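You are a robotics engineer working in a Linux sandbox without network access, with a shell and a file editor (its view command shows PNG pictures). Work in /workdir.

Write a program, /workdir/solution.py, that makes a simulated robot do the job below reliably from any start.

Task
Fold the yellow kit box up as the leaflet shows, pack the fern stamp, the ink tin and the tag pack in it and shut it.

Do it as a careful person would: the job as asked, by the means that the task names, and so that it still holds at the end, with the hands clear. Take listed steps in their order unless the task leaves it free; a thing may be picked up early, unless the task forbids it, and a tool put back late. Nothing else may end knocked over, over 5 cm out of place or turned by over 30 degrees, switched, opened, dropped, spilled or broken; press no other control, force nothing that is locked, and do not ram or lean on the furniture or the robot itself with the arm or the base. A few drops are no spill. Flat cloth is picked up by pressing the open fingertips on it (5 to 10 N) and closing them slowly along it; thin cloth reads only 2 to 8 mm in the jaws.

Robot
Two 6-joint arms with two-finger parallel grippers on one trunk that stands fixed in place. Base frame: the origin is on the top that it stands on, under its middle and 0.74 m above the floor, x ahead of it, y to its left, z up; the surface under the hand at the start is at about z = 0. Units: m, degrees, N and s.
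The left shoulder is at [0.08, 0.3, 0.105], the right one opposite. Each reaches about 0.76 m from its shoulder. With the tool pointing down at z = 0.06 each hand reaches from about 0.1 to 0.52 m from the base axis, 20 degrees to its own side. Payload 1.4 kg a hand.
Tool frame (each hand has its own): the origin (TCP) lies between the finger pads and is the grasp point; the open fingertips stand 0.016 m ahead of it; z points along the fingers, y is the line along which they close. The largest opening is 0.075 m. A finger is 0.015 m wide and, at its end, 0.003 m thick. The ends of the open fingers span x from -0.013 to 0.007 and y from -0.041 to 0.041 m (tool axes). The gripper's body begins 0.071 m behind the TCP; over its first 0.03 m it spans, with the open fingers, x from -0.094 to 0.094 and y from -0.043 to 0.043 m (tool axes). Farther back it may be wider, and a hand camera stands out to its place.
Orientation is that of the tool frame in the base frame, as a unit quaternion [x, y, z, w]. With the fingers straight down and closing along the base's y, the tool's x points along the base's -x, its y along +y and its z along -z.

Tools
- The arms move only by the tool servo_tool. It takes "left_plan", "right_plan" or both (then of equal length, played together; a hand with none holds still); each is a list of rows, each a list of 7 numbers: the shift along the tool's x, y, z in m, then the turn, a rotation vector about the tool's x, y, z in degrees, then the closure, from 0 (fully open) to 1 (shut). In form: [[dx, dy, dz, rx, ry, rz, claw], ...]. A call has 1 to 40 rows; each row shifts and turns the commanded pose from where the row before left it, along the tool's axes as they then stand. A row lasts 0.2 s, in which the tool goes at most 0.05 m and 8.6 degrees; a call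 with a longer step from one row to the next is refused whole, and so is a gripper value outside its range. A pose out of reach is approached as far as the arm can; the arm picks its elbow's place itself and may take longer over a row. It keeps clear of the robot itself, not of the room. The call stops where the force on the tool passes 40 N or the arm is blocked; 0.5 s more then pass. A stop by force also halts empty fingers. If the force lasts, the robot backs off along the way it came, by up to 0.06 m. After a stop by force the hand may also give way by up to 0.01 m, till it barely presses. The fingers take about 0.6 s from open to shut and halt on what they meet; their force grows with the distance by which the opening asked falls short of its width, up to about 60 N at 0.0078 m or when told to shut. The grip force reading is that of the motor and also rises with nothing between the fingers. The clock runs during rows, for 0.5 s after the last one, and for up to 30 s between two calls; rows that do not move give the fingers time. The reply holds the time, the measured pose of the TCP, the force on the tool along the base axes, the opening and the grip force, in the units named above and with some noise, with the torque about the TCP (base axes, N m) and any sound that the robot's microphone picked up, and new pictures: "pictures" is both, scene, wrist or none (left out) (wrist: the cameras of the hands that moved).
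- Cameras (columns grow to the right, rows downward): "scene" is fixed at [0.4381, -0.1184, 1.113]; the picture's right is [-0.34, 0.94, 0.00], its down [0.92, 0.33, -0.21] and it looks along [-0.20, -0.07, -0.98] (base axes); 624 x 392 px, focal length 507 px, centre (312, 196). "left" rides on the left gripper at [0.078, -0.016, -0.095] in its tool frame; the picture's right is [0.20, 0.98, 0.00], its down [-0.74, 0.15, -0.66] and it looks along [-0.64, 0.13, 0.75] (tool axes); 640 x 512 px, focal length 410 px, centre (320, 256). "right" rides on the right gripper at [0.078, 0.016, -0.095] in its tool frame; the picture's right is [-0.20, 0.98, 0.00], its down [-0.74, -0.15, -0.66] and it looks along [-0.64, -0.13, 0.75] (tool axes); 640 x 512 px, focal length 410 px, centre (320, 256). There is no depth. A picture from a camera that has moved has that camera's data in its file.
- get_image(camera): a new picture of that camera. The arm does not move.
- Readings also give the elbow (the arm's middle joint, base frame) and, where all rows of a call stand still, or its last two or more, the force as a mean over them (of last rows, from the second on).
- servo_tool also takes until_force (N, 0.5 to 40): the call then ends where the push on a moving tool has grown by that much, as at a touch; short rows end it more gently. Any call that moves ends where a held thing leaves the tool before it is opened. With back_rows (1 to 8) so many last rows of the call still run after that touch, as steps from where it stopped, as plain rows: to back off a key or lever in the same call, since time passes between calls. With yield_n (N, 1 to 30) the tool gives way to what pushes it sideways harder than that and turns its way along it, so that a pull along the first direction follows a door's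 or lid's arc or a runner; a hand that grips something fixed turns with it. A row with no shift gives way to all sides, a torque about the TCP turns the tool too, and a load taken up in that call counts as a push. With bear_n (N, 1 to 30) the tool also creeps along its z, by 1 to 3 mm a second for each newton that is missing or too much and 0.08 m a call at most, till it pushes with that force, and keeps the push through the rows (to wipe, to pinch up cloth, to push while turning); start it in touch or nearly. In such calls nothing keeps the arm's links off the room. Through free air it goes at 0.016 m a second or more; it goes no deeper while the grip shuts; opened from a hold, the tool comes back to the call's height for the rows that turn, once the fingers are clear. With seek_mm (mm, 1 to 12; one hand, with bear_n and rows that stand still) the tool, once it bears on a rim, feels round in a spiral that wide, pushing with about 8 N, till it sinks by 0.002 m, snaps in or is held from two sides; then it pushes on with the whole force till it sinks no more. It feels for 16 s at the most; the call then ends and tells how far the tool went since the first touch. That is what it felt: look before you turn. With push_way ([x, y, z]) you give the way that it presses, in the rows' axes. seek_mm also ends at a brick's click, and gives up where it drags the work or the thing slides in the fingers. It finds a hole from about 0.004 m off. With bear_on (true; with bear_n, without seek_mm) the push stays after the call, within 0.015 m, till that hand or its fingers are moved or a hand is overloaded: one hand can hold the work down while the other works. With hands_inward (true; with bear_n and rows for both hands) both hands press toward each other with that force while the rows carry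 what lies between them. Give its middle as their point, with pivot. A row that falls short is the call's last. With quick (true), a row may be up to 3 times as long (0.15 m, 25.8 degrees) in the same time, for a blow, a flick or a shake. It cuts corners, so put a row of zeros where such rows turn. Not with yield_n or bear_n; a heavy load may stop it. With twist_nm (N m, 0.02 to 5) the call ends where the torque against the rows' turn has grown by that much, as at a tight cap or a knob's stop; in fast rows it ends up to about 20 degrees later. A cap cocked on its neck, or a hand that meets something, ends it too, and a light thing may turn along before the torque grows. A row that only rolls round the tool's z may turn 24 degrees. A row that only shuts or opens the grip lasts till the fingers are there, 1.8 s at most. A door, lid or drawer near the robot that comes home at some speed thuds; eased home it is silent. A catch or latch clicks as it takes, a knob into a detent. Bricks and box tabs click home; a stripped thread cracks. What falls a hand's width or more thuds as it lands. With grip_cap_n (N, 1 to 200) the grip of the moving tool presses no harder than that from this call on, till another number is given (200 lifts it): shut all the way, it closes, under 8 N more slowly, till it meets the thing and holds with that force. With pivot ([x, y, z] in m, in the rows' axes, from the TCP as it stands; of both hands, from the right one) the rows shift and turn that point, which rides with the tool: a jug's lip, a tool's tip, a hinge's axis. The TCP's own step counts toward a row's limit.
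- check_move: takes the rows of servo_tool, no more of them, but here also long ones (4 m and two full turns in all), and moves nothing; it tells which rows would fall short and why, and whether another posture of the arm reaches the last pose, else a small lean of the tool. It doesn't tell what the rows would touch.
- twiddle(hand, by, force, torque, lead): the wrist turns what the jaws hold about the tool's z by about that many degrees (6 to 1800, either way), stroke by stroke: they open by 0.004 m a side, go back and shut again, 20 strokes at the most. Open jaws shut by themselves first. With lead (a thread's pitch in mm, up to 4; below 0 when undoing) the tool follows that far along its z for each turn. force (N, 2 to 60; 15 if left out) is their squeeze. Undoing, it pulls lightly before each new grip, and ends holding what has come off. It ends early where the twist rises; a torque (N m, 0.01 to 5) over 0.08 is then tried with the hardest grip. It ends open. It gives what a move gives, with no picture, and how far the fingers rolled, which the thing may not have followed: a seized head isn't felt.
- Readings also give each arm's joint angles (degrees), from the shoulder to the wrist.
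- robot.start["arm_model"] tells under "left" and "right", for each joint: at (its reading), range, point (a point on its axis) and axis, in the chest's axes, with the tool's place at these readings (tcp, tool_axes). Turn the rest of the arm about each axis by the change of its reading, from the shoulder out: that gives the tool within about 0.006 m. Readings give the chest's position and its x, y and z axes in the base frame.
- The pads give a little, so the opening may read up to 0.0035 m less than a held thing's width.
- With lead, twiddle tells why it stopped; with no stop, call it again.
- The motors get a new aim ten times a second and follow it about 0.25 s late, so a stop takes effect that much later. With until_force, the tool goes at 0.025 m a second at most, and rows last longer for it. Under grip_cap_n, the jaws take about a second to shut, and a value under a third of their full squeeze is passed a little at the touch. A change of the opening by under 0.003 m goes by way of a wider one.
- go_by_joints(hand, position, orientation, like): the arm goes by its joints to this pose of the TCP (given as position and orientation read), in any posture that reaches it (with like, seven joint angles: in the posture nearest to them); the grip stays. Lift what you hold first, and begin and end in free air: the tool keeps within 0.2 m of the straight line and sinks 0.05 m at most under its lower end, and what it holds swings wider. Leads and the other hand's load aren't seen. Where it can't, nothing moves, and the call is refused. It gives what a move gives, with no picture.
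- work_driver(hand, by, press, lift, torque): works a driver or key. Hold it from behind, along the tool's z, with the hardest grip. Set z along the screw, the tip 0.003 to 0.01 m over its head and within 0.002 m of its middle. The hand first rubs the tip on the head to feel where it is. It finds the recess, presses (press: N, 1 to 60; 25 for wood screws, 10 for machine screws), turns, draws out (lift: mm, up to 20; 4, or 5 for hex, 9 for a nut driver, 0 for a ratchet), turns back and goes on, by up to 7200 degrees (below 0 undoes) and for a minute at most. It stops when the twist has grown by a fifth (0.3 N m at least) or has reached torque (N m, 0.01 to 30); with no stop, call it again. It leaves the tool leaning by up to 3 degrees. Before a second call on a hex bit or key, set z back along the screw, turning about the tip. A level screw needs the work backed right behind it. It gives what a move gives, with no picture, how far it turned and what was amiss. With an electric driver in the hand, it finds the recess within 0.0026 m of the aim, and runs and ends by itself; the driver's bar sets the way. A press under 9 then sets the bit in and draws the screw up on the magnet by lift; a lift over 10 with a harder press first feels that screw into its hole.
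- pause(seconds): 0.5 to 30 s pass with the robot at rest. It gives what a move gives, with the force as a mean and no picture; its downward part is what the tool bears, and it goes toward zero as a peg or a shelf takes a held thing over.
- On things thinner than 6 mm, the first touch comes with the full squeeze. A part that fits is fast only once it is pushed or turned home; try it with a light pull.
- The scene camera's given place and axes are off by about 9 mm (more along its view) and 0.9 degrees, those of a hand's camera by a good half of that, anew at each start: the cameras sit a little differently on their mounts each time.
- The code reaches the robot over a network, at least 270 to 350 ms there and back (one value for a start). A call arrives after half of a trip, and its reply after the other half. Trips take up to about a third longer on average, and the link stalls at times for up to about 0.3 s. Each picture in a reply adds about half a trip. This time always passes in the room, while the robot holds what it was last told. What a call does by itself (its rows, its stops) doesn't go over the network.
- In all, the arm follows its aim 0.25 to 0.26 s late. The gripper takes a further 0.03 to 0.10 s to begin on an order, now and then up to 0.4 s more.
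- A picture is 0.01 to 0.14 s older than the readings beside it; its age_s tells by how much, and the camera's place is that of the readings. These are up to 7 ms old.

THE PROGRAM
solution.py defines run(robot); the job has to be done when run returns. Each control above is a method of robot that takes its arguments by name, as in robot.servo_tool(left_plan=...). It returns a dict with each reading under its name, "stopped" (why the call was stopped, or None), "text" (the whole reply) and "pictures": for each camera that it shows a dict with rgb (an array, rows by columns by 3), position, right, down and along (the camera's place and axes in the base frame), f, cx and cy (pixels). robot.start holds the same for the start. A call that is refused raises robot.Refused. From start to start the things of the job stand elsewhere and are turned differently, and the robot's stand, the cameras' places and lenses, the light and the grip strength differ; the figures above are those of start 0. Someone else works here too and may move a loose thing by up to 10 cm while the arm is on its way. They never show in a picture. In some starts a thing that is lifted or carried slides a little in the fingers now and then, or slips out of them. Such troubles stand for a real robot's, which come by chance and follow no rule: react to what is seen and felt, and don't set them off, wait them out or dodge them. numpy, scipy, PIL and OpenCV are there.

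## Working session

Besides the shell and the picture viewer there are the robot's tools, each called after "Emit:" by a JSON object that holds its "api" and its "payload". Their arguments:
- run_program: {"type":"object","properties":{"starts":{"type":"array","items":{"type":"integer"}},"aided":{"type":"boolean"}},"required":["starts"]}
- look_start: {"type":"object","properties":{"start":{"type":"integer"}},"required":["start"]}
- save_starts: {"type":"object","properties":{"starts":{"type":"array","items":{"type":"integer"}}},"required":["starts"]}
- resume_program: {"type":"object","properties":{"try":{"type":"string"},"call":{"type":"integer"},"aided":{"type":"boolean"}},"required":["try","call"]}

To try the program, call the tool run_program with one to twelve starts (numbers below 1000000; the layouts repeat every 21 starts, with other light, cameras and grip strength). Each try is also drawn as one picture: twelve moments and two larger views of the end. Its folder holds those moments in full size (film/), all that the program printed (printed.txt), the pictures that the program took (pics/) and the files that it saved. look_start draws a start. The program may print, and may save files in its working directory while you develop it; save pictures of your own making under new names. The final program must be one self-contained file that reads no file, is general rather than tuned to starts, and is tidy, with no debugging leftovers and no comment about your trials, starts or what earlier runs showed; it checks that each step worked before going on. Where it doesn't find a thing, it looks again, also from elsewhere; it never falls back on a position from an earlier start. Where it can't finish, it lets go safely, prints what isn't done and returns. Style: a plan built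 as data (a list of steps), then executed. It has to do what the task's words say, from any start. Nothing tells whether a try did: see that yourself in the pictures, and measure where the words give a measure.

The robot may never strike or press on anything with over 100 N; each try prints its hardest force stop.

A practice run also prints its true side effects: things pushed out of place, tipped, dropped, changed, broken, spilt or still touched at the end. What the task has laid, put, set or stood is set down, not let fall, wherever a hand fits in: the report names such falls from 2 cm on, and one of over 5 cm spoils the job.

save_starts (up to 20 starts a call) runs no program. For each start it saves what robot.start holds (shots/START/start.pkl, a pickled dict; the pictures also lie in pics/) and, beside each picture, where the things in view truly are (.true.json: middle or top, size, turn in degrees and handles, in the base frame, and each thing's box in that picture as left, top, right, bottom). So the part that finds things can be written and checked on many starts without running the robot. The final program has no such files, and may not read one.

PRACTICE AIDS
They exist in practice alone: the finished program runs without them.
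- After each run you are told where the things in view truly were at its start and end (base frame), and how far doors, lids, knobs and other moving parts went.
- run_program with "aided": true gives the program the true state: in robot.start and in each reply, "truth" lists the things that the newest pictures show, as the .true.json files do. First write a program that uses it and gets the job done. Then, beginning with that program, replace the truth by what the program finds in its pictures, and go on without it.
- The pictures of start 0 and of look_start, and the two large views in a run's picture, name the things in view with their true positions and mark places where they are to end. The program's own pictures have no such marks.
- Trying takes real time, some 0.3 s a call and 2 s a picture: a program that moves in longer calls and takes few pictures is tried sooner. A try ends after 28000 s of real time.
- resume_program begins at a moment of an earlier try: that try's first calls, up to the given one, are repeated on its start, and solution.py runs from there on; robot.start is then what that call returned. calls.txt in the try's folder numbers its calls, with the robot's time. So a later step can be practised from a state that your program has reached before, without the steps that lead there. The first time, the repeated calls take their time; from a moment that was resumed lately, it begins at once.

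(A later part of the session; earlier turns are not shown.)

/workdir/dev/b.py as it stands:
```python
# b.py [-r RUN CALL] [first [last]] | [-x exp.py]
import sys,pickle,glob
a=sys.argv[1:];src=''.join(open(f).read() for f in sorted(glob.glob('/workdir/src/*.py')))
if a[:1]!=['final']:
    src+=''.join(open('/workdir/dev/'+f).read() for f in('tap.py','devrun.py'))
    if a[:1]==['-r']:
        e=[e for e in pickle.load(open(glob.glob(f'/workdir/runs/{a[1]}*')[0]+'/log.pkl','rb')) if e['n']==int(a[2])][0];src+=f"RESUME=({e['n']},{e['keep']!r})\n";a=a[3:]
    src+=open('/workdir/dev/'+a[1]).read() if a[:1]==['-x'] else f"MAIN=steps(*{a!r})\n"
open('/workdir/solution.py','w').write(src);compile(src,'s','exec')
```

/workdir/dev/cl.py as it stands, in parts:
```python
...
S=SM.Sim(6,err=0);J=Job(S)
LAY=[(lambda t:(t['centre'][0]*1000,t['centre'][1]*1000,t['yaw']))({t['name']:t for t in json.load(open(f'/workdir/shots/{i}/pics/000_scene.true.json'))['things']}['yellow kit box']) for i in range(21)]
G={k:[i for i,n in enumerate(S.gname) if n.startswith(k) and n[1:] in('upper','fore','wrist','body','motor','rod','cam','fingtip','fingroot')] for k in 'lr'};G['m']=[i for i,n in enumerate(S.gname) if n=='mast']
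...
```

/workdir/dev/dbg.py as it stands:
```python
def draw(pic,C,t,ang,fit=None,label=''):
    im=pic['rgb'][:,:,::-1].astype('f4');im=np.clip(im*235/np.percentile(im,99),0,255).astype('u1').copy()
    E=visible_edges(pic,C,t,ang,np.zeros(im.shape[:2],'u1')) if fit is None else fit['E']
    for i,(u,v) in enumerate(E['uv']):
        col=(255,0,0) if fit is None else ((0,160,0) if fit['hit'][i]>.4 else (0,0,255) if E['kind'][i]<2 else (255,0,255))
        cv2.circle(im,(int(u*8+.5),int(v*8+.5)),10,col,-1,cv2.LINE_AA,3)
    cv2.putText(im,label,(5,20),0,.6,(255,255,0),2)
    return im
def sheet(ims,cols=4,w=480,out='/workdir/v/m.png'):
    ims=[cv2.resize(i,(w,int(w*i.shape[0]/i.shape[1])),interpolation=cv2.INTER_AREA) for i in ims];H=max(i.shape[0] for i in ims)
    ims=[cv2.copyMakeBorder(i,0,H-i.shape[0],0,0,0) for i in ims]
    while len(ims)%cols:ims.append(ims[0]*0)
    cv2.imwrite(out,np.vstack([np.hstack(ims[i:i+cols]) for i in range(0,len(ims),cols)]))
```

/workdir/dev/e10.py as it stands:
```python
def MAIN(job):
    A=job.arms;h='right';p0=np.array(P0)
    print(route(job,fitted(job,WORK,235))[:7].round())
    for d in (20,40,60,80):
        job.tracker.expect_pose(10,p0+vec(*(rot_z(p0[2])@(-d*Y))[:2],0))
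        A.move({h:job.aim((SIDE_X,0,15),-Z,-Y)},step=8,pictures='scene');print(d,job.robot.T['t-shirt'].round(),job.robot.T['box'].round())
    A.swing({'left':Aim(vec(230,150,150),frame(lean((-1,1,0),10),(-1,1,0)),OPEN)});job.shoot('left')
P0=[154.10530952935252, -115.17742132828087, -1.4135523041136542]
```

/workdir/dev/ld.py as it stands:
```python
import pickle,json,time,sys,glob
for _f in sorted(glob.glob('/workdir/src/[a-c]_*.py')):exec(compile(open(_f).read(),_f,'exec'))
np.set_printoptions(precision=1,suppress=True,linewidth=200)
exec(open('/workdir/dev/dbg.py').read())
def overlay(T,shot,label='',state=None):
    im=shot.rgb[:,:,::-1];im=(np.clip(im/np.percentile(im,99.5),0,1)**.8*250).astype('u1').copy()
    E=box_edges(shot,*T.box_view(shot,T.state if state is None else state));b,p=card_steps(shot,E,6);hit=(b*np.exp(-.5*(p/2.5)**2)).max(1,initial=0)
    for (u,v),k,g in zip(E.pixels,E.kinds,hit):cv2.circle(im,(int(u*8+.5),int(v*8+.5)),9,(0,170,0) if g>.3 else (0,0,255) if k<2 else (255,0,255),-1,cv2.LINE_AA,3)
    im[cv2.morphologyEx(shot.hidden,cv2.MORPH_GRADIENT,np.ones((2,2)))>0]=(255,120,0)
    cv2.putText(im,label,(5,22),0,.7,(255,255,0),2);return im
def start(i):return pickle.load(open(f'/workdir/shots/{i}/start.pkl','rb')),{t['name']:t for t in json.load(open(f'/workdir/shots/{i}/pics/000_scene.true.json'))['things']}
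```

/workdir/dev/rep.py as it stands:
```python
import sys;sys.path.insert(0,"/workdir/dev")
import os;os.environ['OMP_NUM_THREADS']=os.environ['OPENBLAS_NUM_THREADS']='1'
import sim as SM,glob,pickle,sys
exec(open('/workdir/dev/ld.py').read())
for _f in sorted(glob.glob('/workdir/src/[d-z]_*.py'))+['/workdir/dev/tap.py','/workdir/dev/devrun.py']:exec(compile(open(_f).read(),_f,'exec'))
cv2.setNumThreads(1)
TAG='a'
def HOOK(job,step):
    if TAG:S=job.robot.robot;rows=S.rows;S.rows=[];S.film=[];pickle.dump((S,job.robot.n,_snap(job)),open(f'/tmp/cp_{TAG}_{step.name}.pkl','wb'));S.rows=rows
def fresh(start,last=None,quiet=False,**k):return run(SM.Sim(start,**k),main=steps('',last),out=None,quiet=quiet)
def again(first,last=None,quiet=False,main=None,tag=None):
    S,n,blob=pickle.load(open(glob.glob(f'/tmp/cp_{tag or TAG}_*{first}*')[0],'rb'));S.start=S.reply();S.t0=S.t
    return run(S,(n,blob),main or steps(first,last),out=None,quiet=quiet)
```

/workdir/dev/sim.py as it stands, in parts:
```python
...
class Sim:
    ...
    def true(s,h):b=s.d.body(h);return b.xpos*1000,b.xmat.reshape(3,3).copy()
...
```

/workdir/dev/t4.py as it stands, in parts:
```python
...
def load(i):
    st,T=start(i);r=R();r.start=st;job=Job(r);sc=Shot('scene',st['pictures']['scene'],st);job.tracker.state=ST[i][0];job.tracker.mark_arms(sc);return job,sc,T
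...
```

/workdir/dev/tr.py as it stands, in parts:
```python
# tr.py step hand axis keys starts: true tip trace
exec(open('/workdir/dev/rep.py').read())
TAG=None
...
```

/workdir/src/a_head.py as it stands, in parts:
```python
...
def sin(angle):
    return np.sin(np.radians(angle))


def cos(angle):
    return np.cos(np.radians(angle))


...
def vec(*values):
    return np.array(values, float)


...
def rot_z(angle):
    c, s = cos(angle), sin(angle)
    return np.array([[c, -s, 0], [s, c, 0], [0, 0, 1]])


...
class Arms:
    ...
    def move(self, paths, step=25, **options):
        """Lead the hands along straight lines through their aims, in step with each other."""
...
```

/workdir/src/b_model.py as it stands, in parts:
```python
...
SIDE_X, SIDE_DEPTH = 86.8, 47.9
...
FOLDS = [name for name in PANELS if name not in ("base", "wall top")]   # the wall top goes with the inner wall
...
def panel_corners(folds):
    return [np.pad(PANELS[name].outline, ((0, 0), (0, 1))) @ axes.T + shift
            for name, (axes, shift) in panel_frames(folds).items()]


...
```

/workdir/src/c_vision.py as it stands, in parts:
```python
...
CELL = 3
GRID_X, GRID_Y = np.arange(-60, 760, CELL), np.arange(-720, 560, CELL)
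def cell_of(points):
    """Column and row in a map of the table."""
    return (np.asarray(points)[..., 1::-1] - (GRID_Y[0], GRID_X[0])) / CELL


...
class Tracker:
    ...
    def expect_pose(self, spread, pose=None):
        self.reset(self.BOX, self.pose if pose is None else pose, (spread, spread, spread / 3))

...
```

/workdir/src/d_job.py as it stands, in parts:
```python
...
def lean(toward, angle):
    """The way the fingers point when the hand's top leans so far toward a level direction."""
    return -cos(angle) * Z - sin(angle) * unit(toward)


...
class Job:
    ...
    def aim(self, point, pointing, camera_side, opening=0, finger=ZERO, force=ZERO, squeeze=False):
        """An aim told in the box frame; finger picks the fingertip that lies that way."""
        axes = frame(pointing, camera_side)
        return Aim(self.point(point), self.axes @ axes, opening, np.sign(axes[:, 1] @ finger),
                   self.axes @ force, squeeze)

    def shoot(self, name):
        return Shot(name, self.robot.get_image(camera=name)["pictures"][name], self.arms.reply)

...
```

Emit:
{"api": "resume_program", "payload": {"try": "040_start12", "call": 58, "aided": true}}

```text
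start 12: the program ran to its end; ended at 150 s after 6 calls; force stops 0; side effects: kit box right side is still touched; picture: runs/041_start12/film.png
truly, at the start (base frame, m): yellow kit box middle [0.163, -0.112, 0.002], turned -1.0 degrees; fern stamp middle [0.371, -0.436, 0.015], turned 90.0 degrees; yellow kit box inside top [0.163, -0.11, 0.003], turned -1.0 degrees; ink tin middle [0.283, -0.436, 0.015], turned 90.0 degrees; tag pack middle [0.195, -0.435, 0.015], turned 90.0 degrees; orange t-shirt middle [0.272, -0.6, 0.03], its own corners (two of the hem, then the upper outer ends) [[0.243, -0.572, 0.001], [0.243, -0.592, 0.003], [0.291, -0.685, 0.001], [0.211, -0.532, 0.006]], the middle of its top edge [0.385, -0.558, 0.006], 21% lying open; yellow t-shirt middle [0.25, 0.234, 0.032], its own corners (two of the hem, then the upper outer ends) [[0.282, 0.212, 0.001], [0.282, 0.232, 0.003], [0.234, 0.324, 0.001], [0.314, 0.172, 0.006]], the middle of its top edge [0.138, 0.2, 0.004], 21% lying open; folded teal t-shirt middle [0.025, -0.625, 0.031], turned 91.0 degrees; baren knob middle [0.155, -0.78, 0.017], turned -90.0 degrees; folded teal t-shirt middle [0.015, -0.629, 0.01], turned 89.0 degrees; goods board middle [0.283, -0.436, 0.003], turned 90.0 degrees; yellow kit box right lid wing middle [0.265, 0.086, 0.002], turned to -0.0 degrees (shut 90.0, open 0.0); yellow kit box lid flap middle [0.166, 0.175, 0.003], turned to 0.0 degrees (shut 90.0, open 0.0); yellow kit box lid middle [0.165, 0.084, 0.002], turned to 0.4 degrees (shut 90.0, open 0.0); yellow kit box right back ear middle [0.274, -0.013, 0.002], turned to -0.0 degrees (shut 90.0, open 0.0); yellow kit box inner wall middle [0.161, -0.267, 0.002], turned to 0.0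 degrees (shut 90.0, open 0.0)
truly, at the end (base frame, m): yellow kit box middle [0.161, -0.193, 0.003], turned -2.0 degrees; fern stamp middle [0.371, -0.436, 0.015], turned 90.0 degrees; yellow kit box inside top [0.161, -0.191, 0.005], turned -2.0 degrees; ink tin middle [0.283, -0.436, 0.015], turned 90.0 degrees; tag pack middle [0.195, -0.435, 0.015], turned 90.0 degrees; yellow kit box right side middle [0.247, -0.196, 0.029], turned to 89.8 degrees (shut 90.0, open 0.0); yellow kit box right front ear middle [0.245, -0.298, 0.028], turned to -1.2 degrees (shut 90.0, open 0.0); yellow kit box right back ear middle [0.251, -0.095, 0.029], turned to -1.2 degrees (shut 90.0, open 0.0); yellow kit box front wall middle [0.158, -0.294, 0.003], turned to 0.1 degrees (shut 90.0, open 0.0); yellow kit box back wall middle [0.164, -0.092, 0.004], turned to -0.6 degrees (shut 90.0, open 0.0); yellow kit box wall top middle [0.157, -0.321, 0.003], turned to 0.0 degrees (shut 90.0, open 0.0); yellow t-shirt middle [0.25, 0.23, 0.031], its own corners (two of the hem, then the upper outer ends) [[0.282, 0.212, 0.001], [0.282, 0.231, 0.003], [0.234, 0.324, 0.001], [0.319, 0.169, 0.006]], the middle of its top edge [0.137, 0.178, 0.007], 22% lying open; yellow kit box inner wall middle [0.156, -0.348, 0.003], turned to 0.0 degrees (shut 90.0, open 0.0); yellow kit box lid flap middle [0.169, 0.094, 0.003], turned to 0.0 degrees (shut 90.0, open 0.0); yellow kit box left side middle [0.05, -0.19, 0.002], turned to 0.3 degrees (shut 90.0, open 0.0); yellow kit box right lid wing middle [0.267, 0.003, 0.004], turned to -0.0 degrees (shut 90.0, open 0.0)
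truly, parts that move: yellow kit box right lid wing turns from 90 (shut) to 0 (open) degrees: -0 at the start, -0 to -0 on the way, -0 at the end; yellow kit box lid flap turns from 90 (shut) to 0 (open) degrees: 0 at the start, 0 to 0 on the way, 0 at the end; yellow kit box lid turns from 90 (shut) to 0 (open) degrees: 0.4 at the start, 0.1 to 0.4 on the way, 0.1 at the end; yellow kit box right back ear turns from 90 (shut) to 0 (open) degrees: -0 at the start, -1.3 to 0.1 on the way, -1.2 at the end; yellow kit box inner wall turns from 90 (shut) to 0 (open) degrees: 0 at the start, 0 to 0 on the way, 0 at the end; yellow kit box wall top turns from 90 (shut) to 0 (open) degrees: 0 at the start, 0 to 0 on the way, 0 at the end; yellow kit box front wall turns from 90 (shut) to 0 (open) degrees: 0 at the start, 0 to 0.1 on the way, 0.1 at the end; yellow kit box right front ear turns from 90 (shut) to 0 (open) degrees: 0 at the start, -1.3 to 0 on the way, -1.2 at the end
```

```bash
cd /workdir; ./o; cat dev/show.py; ls runs/041*/pics | grep png | tail -8
```

```text
runs/041_start12
[[ 154. -115.   -1.]
 [ 181. -153.   -1.]
 [ 195. -171.   -1.]
 [ 200. -172.   -3.]
 [ 204. -170.   -8.]
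 [ 213. -168.  -15.]
 [ 228. -166.  -22.]]
#59 MAIN t142 rF1,1,0 w2  box=162,-131,3,-2,1 t-shirt=250,232,32,0,0  
20 [250. 232.  32.   0.   0.] [ 162. -131.    3.   -2.    1.]
#60 MAIN t143 rF0,1,0 w2  box=161,-152,3,-2,1 t-shirt=250,230,31,0,0  
40 [250. 230.  31.   0.   0.] [ 161. -152.    3.   -2.    1.]
#61 MAIN t145 rF0,2,-1 w2  box=161,-172,3,-2,1  
60 [250. 230.  31.   0.   0.] [ 161. -172.    3.   -2.    1.]
#62 MAIN t147 rF0,1,1 w2  box=161,-193,3,-2,1  
80 [250. 230.  31.   0.   0.] [ 161. -193.    3.   -2.    1.]
== @64 end t=148.7
# show.py RUN cam n1,n2.. [x0,y0,x1,y1] [cols] [w]
import sys,pickle,glob,cv2,numpy as np
exec(open('/workdir/dev/dbg.py').read())
d=sorted(glob.glob(f'/workdir/runs/{sys.argv[1].replace("last","")}*'))[-1]
L=pickle.load(open(d+'/log.pkl','rb'));a=sys.argv
ns=None if a[3]=='all' else [int(v) for v in a[3].split(',')];ims=[]
for e in L:
    for c in a[2].split(','):
        p=(e['r'].get('pictures') or {}).get(c)
        if p and (ns is None or e['n'] in ns):
            im=p['rgb'][:,:,::-1].astype('f4');im=(np.clip(im/np.percentile(im,99.5),0,1)**.7*250).astype('u1')
            if len(a)>4 and a[4]!='-':x0,y0,x1,y1=map(int,a[4].split(','));im=cv2.resize(im[y0:y1,x0:x1],None,fx=640/(x1-x0),fy=640/(x1-x0),interpolation=cv2.INTER_CUBIC)
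            im=im.copy();cv2.putText(im,f"{e['n']} {e['tag']} {c}",(5,25),0,.8,(255,255,0),2);ims.append(im)
sheet(ims,int(a[5]) if len(a)>5 else 3,int(a[6]) if len(a)>6 else 420)
081_scene.png
082_scene.png
083_scene.png
084_scene.png
086_left.png
```

```bash
cd /workdir; python3 - <<'E'
import cv2,numpy as np
g=lambda p:cv2.imread(p)
a=[cv2.resize(g(p)[230:392,290:490],(500,405),interpolation=cv2.INTER_CUBIC) for p in('shots/12/pics/000_scene.png','runs/041_start12/pics/084_scene.png')]+[cv2.resize(g('runs/041_start12/pics/086_left.png'),(500,405))]
cv2.imwrite('v/m.png',(np.hstack(a)/255.)**.7*255)
E
```

```text
[ WARN:0@0.054] global loadsave.cpp:1063 imwrite_ Unsupported depth image for selected encoder is fallbacked to CV_8U.
```

View /workdir/v/m.png

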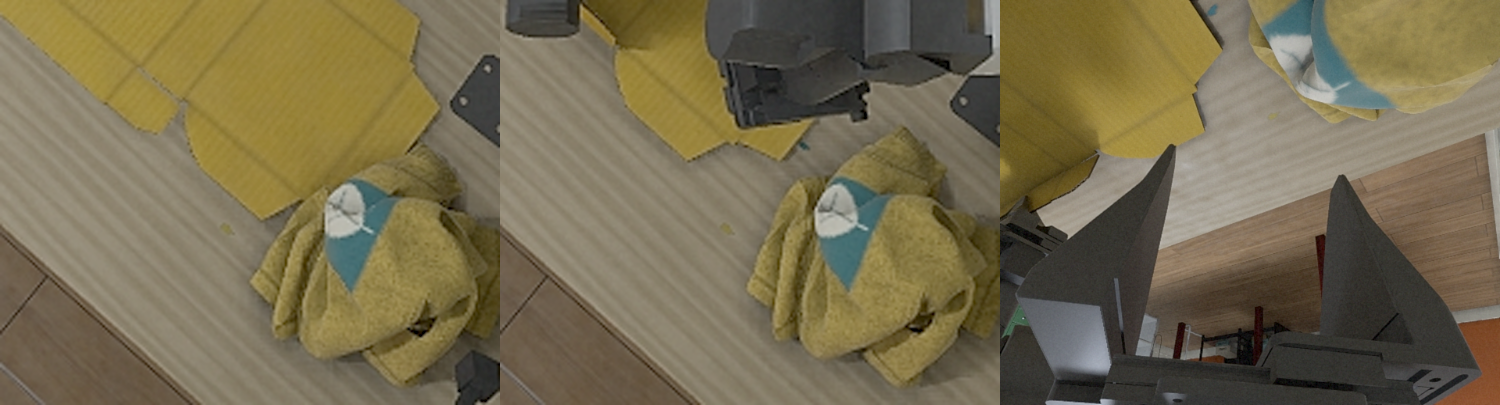

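```bash
cd /workdir; cat > dev/c2.py <<'E'
exec(open('/workdir/dev/rep.py').read().replace('import sim as SM,','import '))
import json
from scipy import ndimage as ni
F=dict.fromkeys(FOLDS,0);F['right side']=90
hull=cv2.convexHull(np.vstack(panel_corners(F))[:,:2].astype('f4'))[:,0];pts=np.vstack([np.linspace(a,b,6) for c in panel_corners(F) for a,b in zip(c,np.roll(c,-1,0))])
def dm(polys):
    m=np.ones((len(GRID_X),len(GRID_Y)),'u1')
    for p in polys:cv2.fillPoly(m,[cell_of(p).round().astype('i4')],0)
    return (ni.distance_transform_edt(m)-ni.distance_transform_edt(1-m))*CELL
ring=lambda r,x,y:np.array([(x+r*cos(a),y+r*sin(a)) for a in range(0,360,20)])
xs,ys=np.arange(140,400,6),np.arange(-280,40,3)
for i in range(21):
    T={t['name']:t for t in json.load(open(f'/workdir/shots/{i}/pics/000_scene.true.json'))['things']}
    s=np.array(T['yellow t-shirt']['centre'][:2])*1000;b=T['goods board'];B=(np.array([(50,135,0),(-50,135,0),(-50,-135,0),(50,-135,0)])@rot_z(b['yaw']).T+np.array(b['centre'])*1000)[:,:2]
    ds=dm([s+[(-112,-55),(-40,-85),(90,-82),(115,0),(70,80),(-10,95),(-100,75)]]);db=dm([B]);dr=dm([ring(50,0,0),ring(42,60,-300)]);o=[]
    for yaw in range(int(T['yellow kit box']['yaw']),-91,-5):
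        P=(pts@rot_z(yaw).T)[:,:2];c=lambda d:d[((xs[:,None,None]+P[:,0]-GRID_X[0])/CELL).round().astype(int).clip(0,len(GRID_X)-1),((ys[None,:,None]+P[:,1]-GRID_Y[0])/CELL).round().astype(int)].min(2)
        v=np.where((c(ds)>=15)&(c(dr)>5),c(db),-99);k=np.unravel_index(v.argmax(),v.shape);o.append((int(v.max()),yaw,int(xs[k[0]]),int(ys[k[1]])))
    print(i,min(o),end='; ')
E
python3 dev/c2.py
```

```text
0 (21, -11, 380, -226); 1 (6, -1, 242, -172); 2 (34, 16, 398, -163); 3 (65, -14, 398, -130); 4 (26, 22, 398, -172); 5 (45, -26, 398, -37); 6 (9, 10, 392, -223); 7 (-21, -8, 398, -175); 8 (27, -2, 398, -172); 9 (33, 5, 398, -220); 10 (57, -22, 380, -88); 11 (134, -23, 398, -61); 12 (37, -1, 398, -169); 13 (74, -14, 398, -130); 14 (159, -26, 398, -31); 15 (27, -12, 398, -223); 16 (168, -27, 398, -28); 17 (73, -14, 398, -130); 18 (33, 1, 236, -172); 19 (96, -32, 398, -145); 20 (28, -1, 386, -169); 
```

```bash
cd /workdir; python3 - <<'E'
P0=open('dev/e10.py').read().split('P0=')[-1]
open('dev/e10.py','w').write('''def MAIN(job):
    A=job.arms;h='right';p0=np.array(P0)
    for d,z,p in ((0,40,4),(0,60,8),(30,60,8),(60,60,8),(90,60,8),(90,100,8),(90,140,8),(90,14,0)):
        job.tracker.expect_pose(10,p0+vec(*(rot_z(p0[2])@(-d*Y))[:2],0))
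        A.move({h:job.aim((SIDE_X,0,z),lean(Y,p),-Y)},step=8);P(job,f'{d,z,p}',h,'RS','LS','FW','BW','L','LFE')
        if z==60 and d==90:job.shoot('scene');job.shoot('right')
    A.move({h:[job.aim((SIDE_X+5,0,14),-Z,-Y,44)]*4},pictures='scene')
P0='''+P0)
E
python3 dev/b.py -r 040_start12 58 -x e10.py
```

```text
(no output)
```

Emit:
{"api": "resume_program", "payload": {"try": "040_start12", "call": 58, "aided": true}}

```text
start 12: the program ran to its end; ended at 143 s after 2 calls; force stops 0; side effects: kit box right side is still touched; picture: runs/042_start12/film.png
truly, at the start (base frame, m): yellow kit box middle [0.163, -0.112, 0.002], turned -1.0 degrees; fern stamp middle [0.371, -0.436, 0.015], turned 90.0 degrees; yellow kit box inside top [0.163, -0.11, 0.003], turned -1.0 degrees; ink tin middle [0.283, -0.436, 0.015], turned 90.0 degrees; tag pack middle [0.195, -0.435, 0.015], turned 90.0 degrees; orange t-shirt middle [0.272, -0.6, 0.03], its own corners (two of the hem, then the upper outer ends) [[0.243, -0.572, 0.001], [0.243, -0.592, 0.003], [0.291, -0.685, 0.001], [0.211, -0.532, 0.006]], the middle of its top edge [0.385, -0.558, 0.006], 21% lying open; yellow t-shirt middle [0.25, 0.234, 0.032], its own corners (two of the hem, then the upper outer ends) [[0.282, 0.212, 0.001], [0.282, 0.232, 0.003], [0.234, 0.324, 0.001], [0.314, 0.172, 0.006]], the middle of its top edge [0.138, 0.2, 0.004], 21% lying open; folded teal t-shirt middle [0.025, -0.625, 0.031], turned 91.0 degrees; baren knob middle [0.155, -0.78, 0.017], turned -90.0 degrees; folded teal t-shirt middle [0.015, -0.629, 0.01], turned 89.0 degrees; goods board middle [0.283, -0.436, 0.003], turned 90.0 degrees; yellow kit box right lid wing middle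 [0.265, 0.086, 0.002], turned to -0.0 degrees (shut 90.0, open 0.0); yellow kit box lid flap middle [0.166, 0.175, 0.003], turned to 0.0 degrees (shut 90.0, open 0.0); yellow kit box lid middle [0.165, 0.084, 0.002], turned to 0.4 degrees (shut 90.0, open 0.0); yellow kit box right back ear middle [0.274, -0.013, 0.002], turned to -0.0 degrees (shut 90.0, open 0.0); yellow kit box inner wall middle [0.161, -0.267, 0.002], turned to 0.0 degrees (shut 90.0, open 0.0)
truly, at the end (base frame, m): yellow kit box middle [0.161, -0.112, 0.022], turned -1.0 degrees; fern stamp middle [0.371, -0.436, 0.015], turned 90.0 degrees; yellow kit box inside top [0.161, -0.11, 0.023], turned -1.0 degrees; ink tin middle [0.283, -0.436, 0.015], turned 90.0 degrees; tag pack middle [0.195, -0.435, 0.015], turned 90.0 degrees; yellow kit box right side middle [0.247, -0.113, 0.052], turned to 86.6 degrees (shut 90.0, open 0.0); yellow kit box right front ear middle [0.245, -0.215, 0.058], turned to -1.3 degrees (shut 90.0, open 0.0); yellow kit box right back ear middle [0.251, -0.013, 0.046], turned to -1.2 degrees (shut 90.0, open 0.0); yellow kit box front wall middle [0.159, -0.213, 0.028], turned to 0.0 degrees (shut 90.0, open 0.0); yellow kit box back wall middle [0.164, -0.012, 0.016], turned to 0.5 degrees (shut 90.0, open 0.0); yellow kit box wall top middle [0.158, -0.24, 0.03], turned to 0.0 degrees (shut 90.0, open 0.0); yellow kit box right lid wing middle [0.266, 0.085, 0.018], turned to -0.0 degrees (shut 90.0, open 0.0); yellow kit box lid middle [0.166, 0.084, 0.012], turned to 0.4 degrees (shut 90.0, open 0.0); yellow kit box inner wall middle [0.157, -0.267, 0.031], turned to 0.0 degrees (shut 90.0, open 0.0); yellow kit box lid flap middle [0.168, 0.175, 0.007],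 turned to 0.0 degrees (shut 90.0, open 0.0); yellow kit box left side middle [0.051, -0.11, 0.015], turned to 0.2 degrees (shut 90.0, open 0.0)
truly, parts that move: yellow kit box right lid wing turns from 90 (shut) to 0 (open) degrees: -0 at the start, -0 to -0 on the way, -0 at the end; yellow kit box lid flap turns from 90 (shut) to 0 (open) degrees: 0 at the start, 0 to 0 on the way, 0 at the end; yellow kit box lid turns from 90 (shut) to 0 (open) degrees: 0.4 at the start, 0.3 to 0.4 on the way, 0.4 at the end; yellow kit box right back ear turns from 90 (shut) to 0 (open) degrees: -0 at the start, -1.2 to -0 on the way, -1.2 at the end; yellow kit box inner wall turns from 90 (shut) to 0 (open) degrees: 0 at the start, 0 to 0 on the way, 0 at the end; yellow kit box right side turns from 90 (shut) to 0 (open) degrees: 90.3 at the start, 86.6 to 90.3 on the way, 86.6 at the end; yellow kit box right front ear turns from 90 (shut) to 0 (open) degrees: -1.3 at the start, -1.3 to -1.3 on the way, -1.3 at the end; yellow kit box front wall turns from 90 (shut) to 0 (open) degrees: 0 at the start, 0 to 0 on the way, 0 at the end
```

```bash
cd /workdir; ./o; python3 dev/show.py last scene,right all - 3 500
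```

```text
runs/042_start12
#59 MAIN t142 rF0,0,-1 w2  box=161,-112,21,-1,5 RS=87  
#59 t142 (0, 40, 4) act 78.8,-3.5,38.8 lag 1,-0,1 z -0,-4 F 0,-0,-1 w2.4 g28 box 161,-112,-1 RS=86.8 LS=0.2 FW=0.0 BW=0.5 L=0.4 LFE=0.1
Traceback (most recent call last):
  File "solution.py", line 1401, in run
    try:(main or steps())(job)
        ~~~~~~~~~~~~~~~~~^^^^^
  File "solution.py", line 1424, in MAIN
    A.move({h:job.aim((SIDE_X,0,z),lean(Y,p),-Y)},step=8);P(job,f'{d,z,p}',h,'RS','LS','FW','BW','L','LFE')
    ~~~~~~^^^^^^^^^^^^^^^^^^^^^^^^^^^^^^^^^^^^^^^^^^^^^^^
  File "solution.py", line 251, in move
    self._play(rows, last, options)
    ~~~~~~~~~~^^^^^^^^^^^^^^^^^^^^^
  File "solution.py", line 306, in _play
    raise Failure(f"a move fell short: {self.reply['stopped'] or 'out of reach'}")
<run_path>.Failure: a move fell short: out of reach

== @60 end t=142.9Traceback (most recent call last):
  File "/workdir/dev/show.py", line 14, in <module>
    sheet(ims,int(a[5]) if len(a)>5 else 3,int(a[6]) if len(a)>6 else 420)
    ~~~~~^^^^^^^^^^^^^^^^^^^^^^^^^^^^^^^^^^^^^^^^^^^^^^^^^^^^^^^^^^^^^^^^^
  File "<string>", line 10, in sheet
ValueError: max() iterable argument is empty
```

View /workdir/v/m.png

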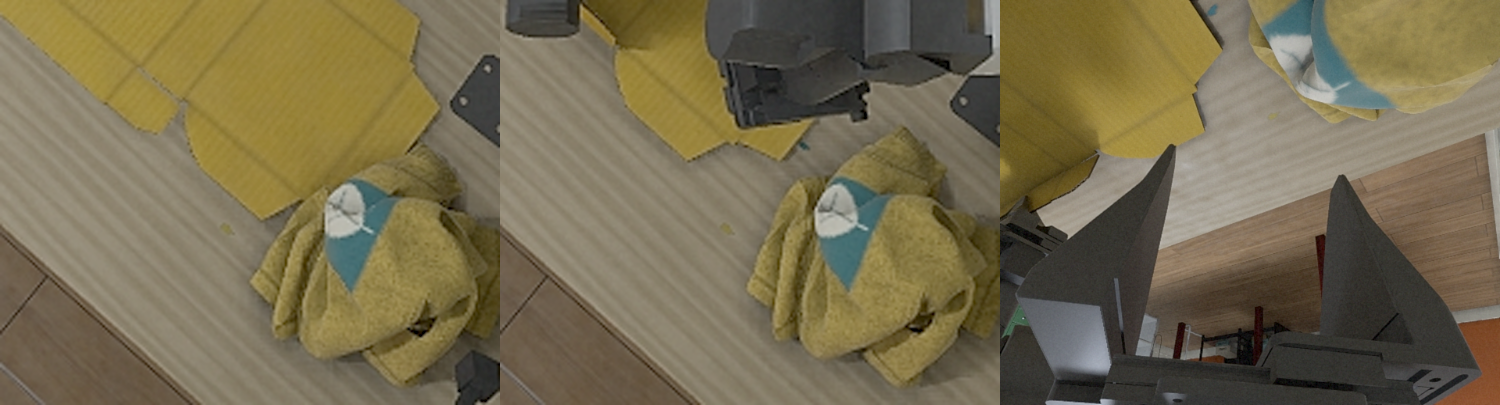

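```bash
cd /workdir; wc -l src/*.py; cat src/d_job.py
```

```text
  311 src/a_head.py
  132 src/b_model.py
  412 src/c_vision.py
  217 src/d_job.py
  207 src/e_fold.py
   58 src/z_plan.py
 1337 total

# ---------------------------------------------------------------- the job

def lean(toward, angle):
    """The way the fingers point when the hand's top leans so far toward a level direction."""
    return -cos(angle) * Z - sin(angle) * unit(toward)


def sweep(name, angles):
    return [{name: angle} for angle in angles]


class Job:
    """The robot, and what it knows about the box."""

    WATCH = {"left": ((-60, 200, 150), -40), "right": ((-100, -140, 150), 25)}   # place and heading

    def __init__(self, robot):
        self.robot = robot
        self.arms = Arms(robot)
        self.tracker = Tracker(robot.start)
        self.obstacles = None
        self.room_to_left = 0       # the table is free up to this y

    @property
    def folds(self):
        return self.tracker.folds

    @property
    def axes(self):
        return rot_z(self.tracker.pose[2])

    def point(self, local):
        return vec(*self.tracker.pose[:2], 0) + self.axes @ local

    def aim(self, point, pointing, camera_side, opening=0, finger=ZERO, force=ZERO, squeeze=False):
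        """An aim told in the box frame; finger picks the fingertip that lies that way."""
        axes = frame(pointing, camera_side)
        return Aim(self.point(point), self.axes @ axes, opening, np.sign(axes[:, 1] @ finger),
                   self.axes @ force, squeeze)

    def shoot(self, name):
        return Shot(name, self.robot.get_image(camera=name)["pictures"][name], self.arms.reply)

    def learn(self, shots, doubts=(), reach=50):
        seen = self.tracker.update(shots, doubts, reach) > .5
        self.arms.offsets = {hand: self.tracker.state[where] for hand, where in Tracker.OFFSETS.items()}
        return seen

    def glance(self, *hands):
        """Take the box's place anew from hands that are about to work on it."""
        before = self.tracker.pose.copy()
        self.tracker.expect_pose(5)
        if not self.learn([self.shoot(hand) for hand in hands]) \
                or np.linalg.norm(self.tracker.pose - before) > 20:
            raise Failure("the box is not where it was")

    def watch(self, hand, centre=None):
        """The aim from which a hand overlooks the work."""
        if centre is None:
            centre = vec(max(self.tracker.pose[0], 270), self.tracker.pose[1], 0)
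        place, heading = self.WATCH[hand]
        back = -rot_z(heading)[:, 0]
        return Aim(np.clip(centre, (240, -160, 0), (350, -20, 0)) + place, frame(lean(back, 12), back))

    def stand_back(self, hands=HANDS):
        self.arms.swing({hand: self.watch(hand) for hand in hands})

    def inspect(self, expected=None, doubts=()):
        """Step back and measure the box with all three cameras; search for it if need be."""
        self.stand_back()
        self.arms.wait(.5)
        shots = [self.shoot(name) for name in ("scene", *HANDS)]
        self.tracker.expect_folds(expected or {})
        self.tracker.expect_pose(12)
        if not self.learn(shots, doubts):
            self.tracker.search(shots[0])
            if not self.learn(shots, doubts):
                raise Failure("the box cannot be made out")

    def let_go(self):
        """Take the pressure off, open the hands and lift them clear."""
        arms = self.arms
        for hand in HANDS:
            arms.rest(hand)
        arms.move({hand: [arms.aim[hand].but(opening=min(OPEN, arms.opening(hand) + 16))] * 3 for hand in HANDS})
        for hand in 2 * sorted(HANDS, key=lambda hand: -arms.aim[hand].point[2]):
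            aim = arms.aim[hand]
            out = aim.but(-aim.axes[:, 2] * np.clip(100 - aim.point[2], 0, 60))
            rise = max(0, 150 - out.point[2])
            with suppress(Failure):     # the other hand may be in the way until it is lifted
                arms.move({hand: [out, out.but(rise * (Z + .5 * SIDE[hand] * Y))]})
            arms.rest(hand)


# ---------------------------------------------------------------- finding and placing the blank

WORK = vec(320, -62, -90)           # the box is folded with its lid away from the robot
TABLE_X = 425                       # the table reaches at least this far
BLANK_MIDDLE = 55 * Y


def obstacle_map(job, shot):
    """What stands on the table besides the blank."""
    camera = job.tracker.camera(shot)
    x, y = np.meshgrid(GRID_X, GRID_Y, indexing="ij")
    blank = grown(camera.cover(shot.light.shape, [
        outline @ job.axes.T + job.point(ZERO) for outline in panel_corners(job.folds)]), 2)
    free_view = from_above(shot.hidden | blank, camera, outside=1) == 0
    colour = np.log(from_above(shot.rgb, camera) + 5)
    colour -= np.median(colour[free_view & (np.abs(x - 240) < 170) & (np.abs(y + 80) < 220)], 0)
    things = ((np.ptp(colour, axis=2) > .3) | (colour.mean(2) < -.36)) & (x < TABLE_X)
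    things |= (from_above(shot.yellow, camera) > .5) & (x < TABLE_X + 40)
    things = cv2.morphologyEx((things & free_view).astype("u1"), cv2.MORPH_OPEN, np.ones((4, 4)))
    return cv2.morphologyEx(things, cv2.MORPH_CLOSE, np.ones((15, 15))) > 0


def find_blank(job, attempt):
    """Find the blank from above, then learn the errors of the arms and cameras on it."""
    arms, tracker = job.arms, job.tracker
    aside = {"left": (330, 330 + 30 * attempt, 200), "right": (170 - 40 * attempt, -620, 200)}
    for hand, place in aside.items():
        back = (arm_base(hand) - place) * (1, 1, 0)
        aside[hand] = Aim(vec(*place), frame(lean(back, 25), back), OPEN)
    arms.move({hand: arms.aim[hand].but(50 * Z) for hand in HANDS})
    arms.swing(aside)
    scene = job.shoot("scene")
    if tracker.search(scene) < .7 or not job.learn([scene], reach=24):
        raise Failure("the flat box is not to be seen")
    for hand in HANDS:
        shots = []
        nearest = next(y for y in range(60 * SIDE[hand] - 40, 900, 10)
                       if np.linalg.norm((job.point(y * Y) - arm_base(hand))[:2]) > 255)
        for target, height, swivel in ((0, 130, 0), (70, 90, -30), (30, 70, 35)):
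            centre = job.point((nearest + target) * Y)
            back = unit((arm_base(hand) - centre) * (1, 1, 0))
            camera_side = rot_z(swivel * SIDE[hand]) @ back
            view = Aim(centre + 20 * camera_side + height * Z, frame(lean(back, 16), camera_side), OPEN)
            if not shots:
                arms.swing({hand: view.but(50 * Z)})
            arms.move({hand: [view] * 3})
            shots.append(job.shoot(hand))
        tracker.fit_mount(hand, shots)
        if not job.learn(shots, reach=110):
            raise Failure(f"the {hand} hand's camera does not make out the box")
        arms.move({hand: view.but(80 * Z)})
        arms.swing({hand: job.watch(hand).but(70 * Y * (hand == "left"))})
    job.obstacles = obstacle_map(job, scene)
    blocked = job.obstacles[(GRID_X > 150) & (GRID_X < TABLE_X)].sum(0) > 3
    job.room_to_left = GRID_Y[blocked & (GRID_Y > 30)].min(initial=400)


def route(job, goal):
    """Poses that take the blank to a goal with the least rubbing on what stands about."""
    start = job.tracker.pose
    angle = wrap(goal[2] - start[2])
    yaws = start[2] + angle * np.r_[0, 0, np.linspace(0, 1, int(abs(angle) / 7) + 2), 1, 1]
    xs, ys = GRID_X[::2], GRID_Y[::2]
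    steps = np.arange(-8, 9)
    cost = (xs[:, None] - start[0]) ** 2. + (ys - start[1]) ** 2.
    costs = []
    for yaw in yaws:
        for axis in (0, 1):
            cost = np.min([np.roll(cost, k, axis) + .25 * k * k for k in steps], 0)
        outline = stencil([corners @ rot_z(yaw).T for corners in panel_corners(job.folds)], 360)
        rubbing = overlap(job.obstacles, sum(grown(outline, cells) / cells for cells in (2, 5, 9)))[::2, ::2]
        beyond = xs + (rot_z(yaw) @ BLANK_MIDDLE)[0] - (TABLE_X - 45)
        cost = cost + rubbing + 20 * np.maximum(beyond, 0)[:, None]
        costs.append(cost)
    poses = [vec(*goal[:2], yaws[-1])]
    for yaw, cost in zip(yaws[::-1], costs[::-1]):
        away = ((xs[:, None] - poses[0][0]) ** 2 + (ys - poses[0][1]) ** 2) / (2 * CELL) ** 2
        row, column = np.unravel_index((cost + .25 * away).argmin(), cost.shape)
        poses.insert(0, vec(xs[row], ys[column], yaw))
    poses = np.array([start] + poses)
    poses[1:-1] = (poses[:-2] + 2 * poses[1:-1] + poses[2:]) / 4
    return poses


def slide(job, poses, y=0, camera_side=-Y):
    """Hold the box by its right side wall and slide it through the poses."""
    arms, hand = job.arms, "right"

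    def astride(height, opening, x=SIDE_X):
        return job.aim((x, y, height), -Z, camera_side, opening)

    middle = SIDE_X + 30 * cos(job.folds["right side"])
    arms.swing({hand: astride(110, 44, middle)})
    job.glance(hand)
    arms.move({hand: astride(62, 44, middle)}, grip_cap_n=30)
    arms.settle([hand])
    arms.move({hand: [astride(14, 44, middle), astride(14, 20, middle)] + [astride(14, 0)] * 3}, step=14)
    if not 1 < arms.opening(hand) + 1 < 8:
        raise Failure("the side wall is not in the hand")
    path = []
    for pose in poses:
        job.tracker.expect_pose(10, pose)
        path.append(astride(17, 0))
    arms.move({hand: path}, step=8)
    arms.move({hand: [astride(14, 0), astride(14, 20, SIDE_X + 3), astride(14, 44, middle),
                      astride(110, 44, middle)]}, step=14)
    job.inspect({"right side": job.folds["right side"]})


def fitted(job, goal, room):
    """A pose moved to the right as far as it takes to have that much room on its left."""
    return vec(goal[0], np.clip(job.room_to_left - room, goal[1] - 55, goal[1]), goal[2])


def lies_at(job, goal, room):
    error = wrap(job.tracker.pose - fitted(job, goal, room), vec(9000, 9000, 360))
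    return (np.abs(error) < (14, 12, 4)).all()


def place_box(job, attempt, goal, room):
    slide(job, route(job, fitted(job, goal, room)))
```

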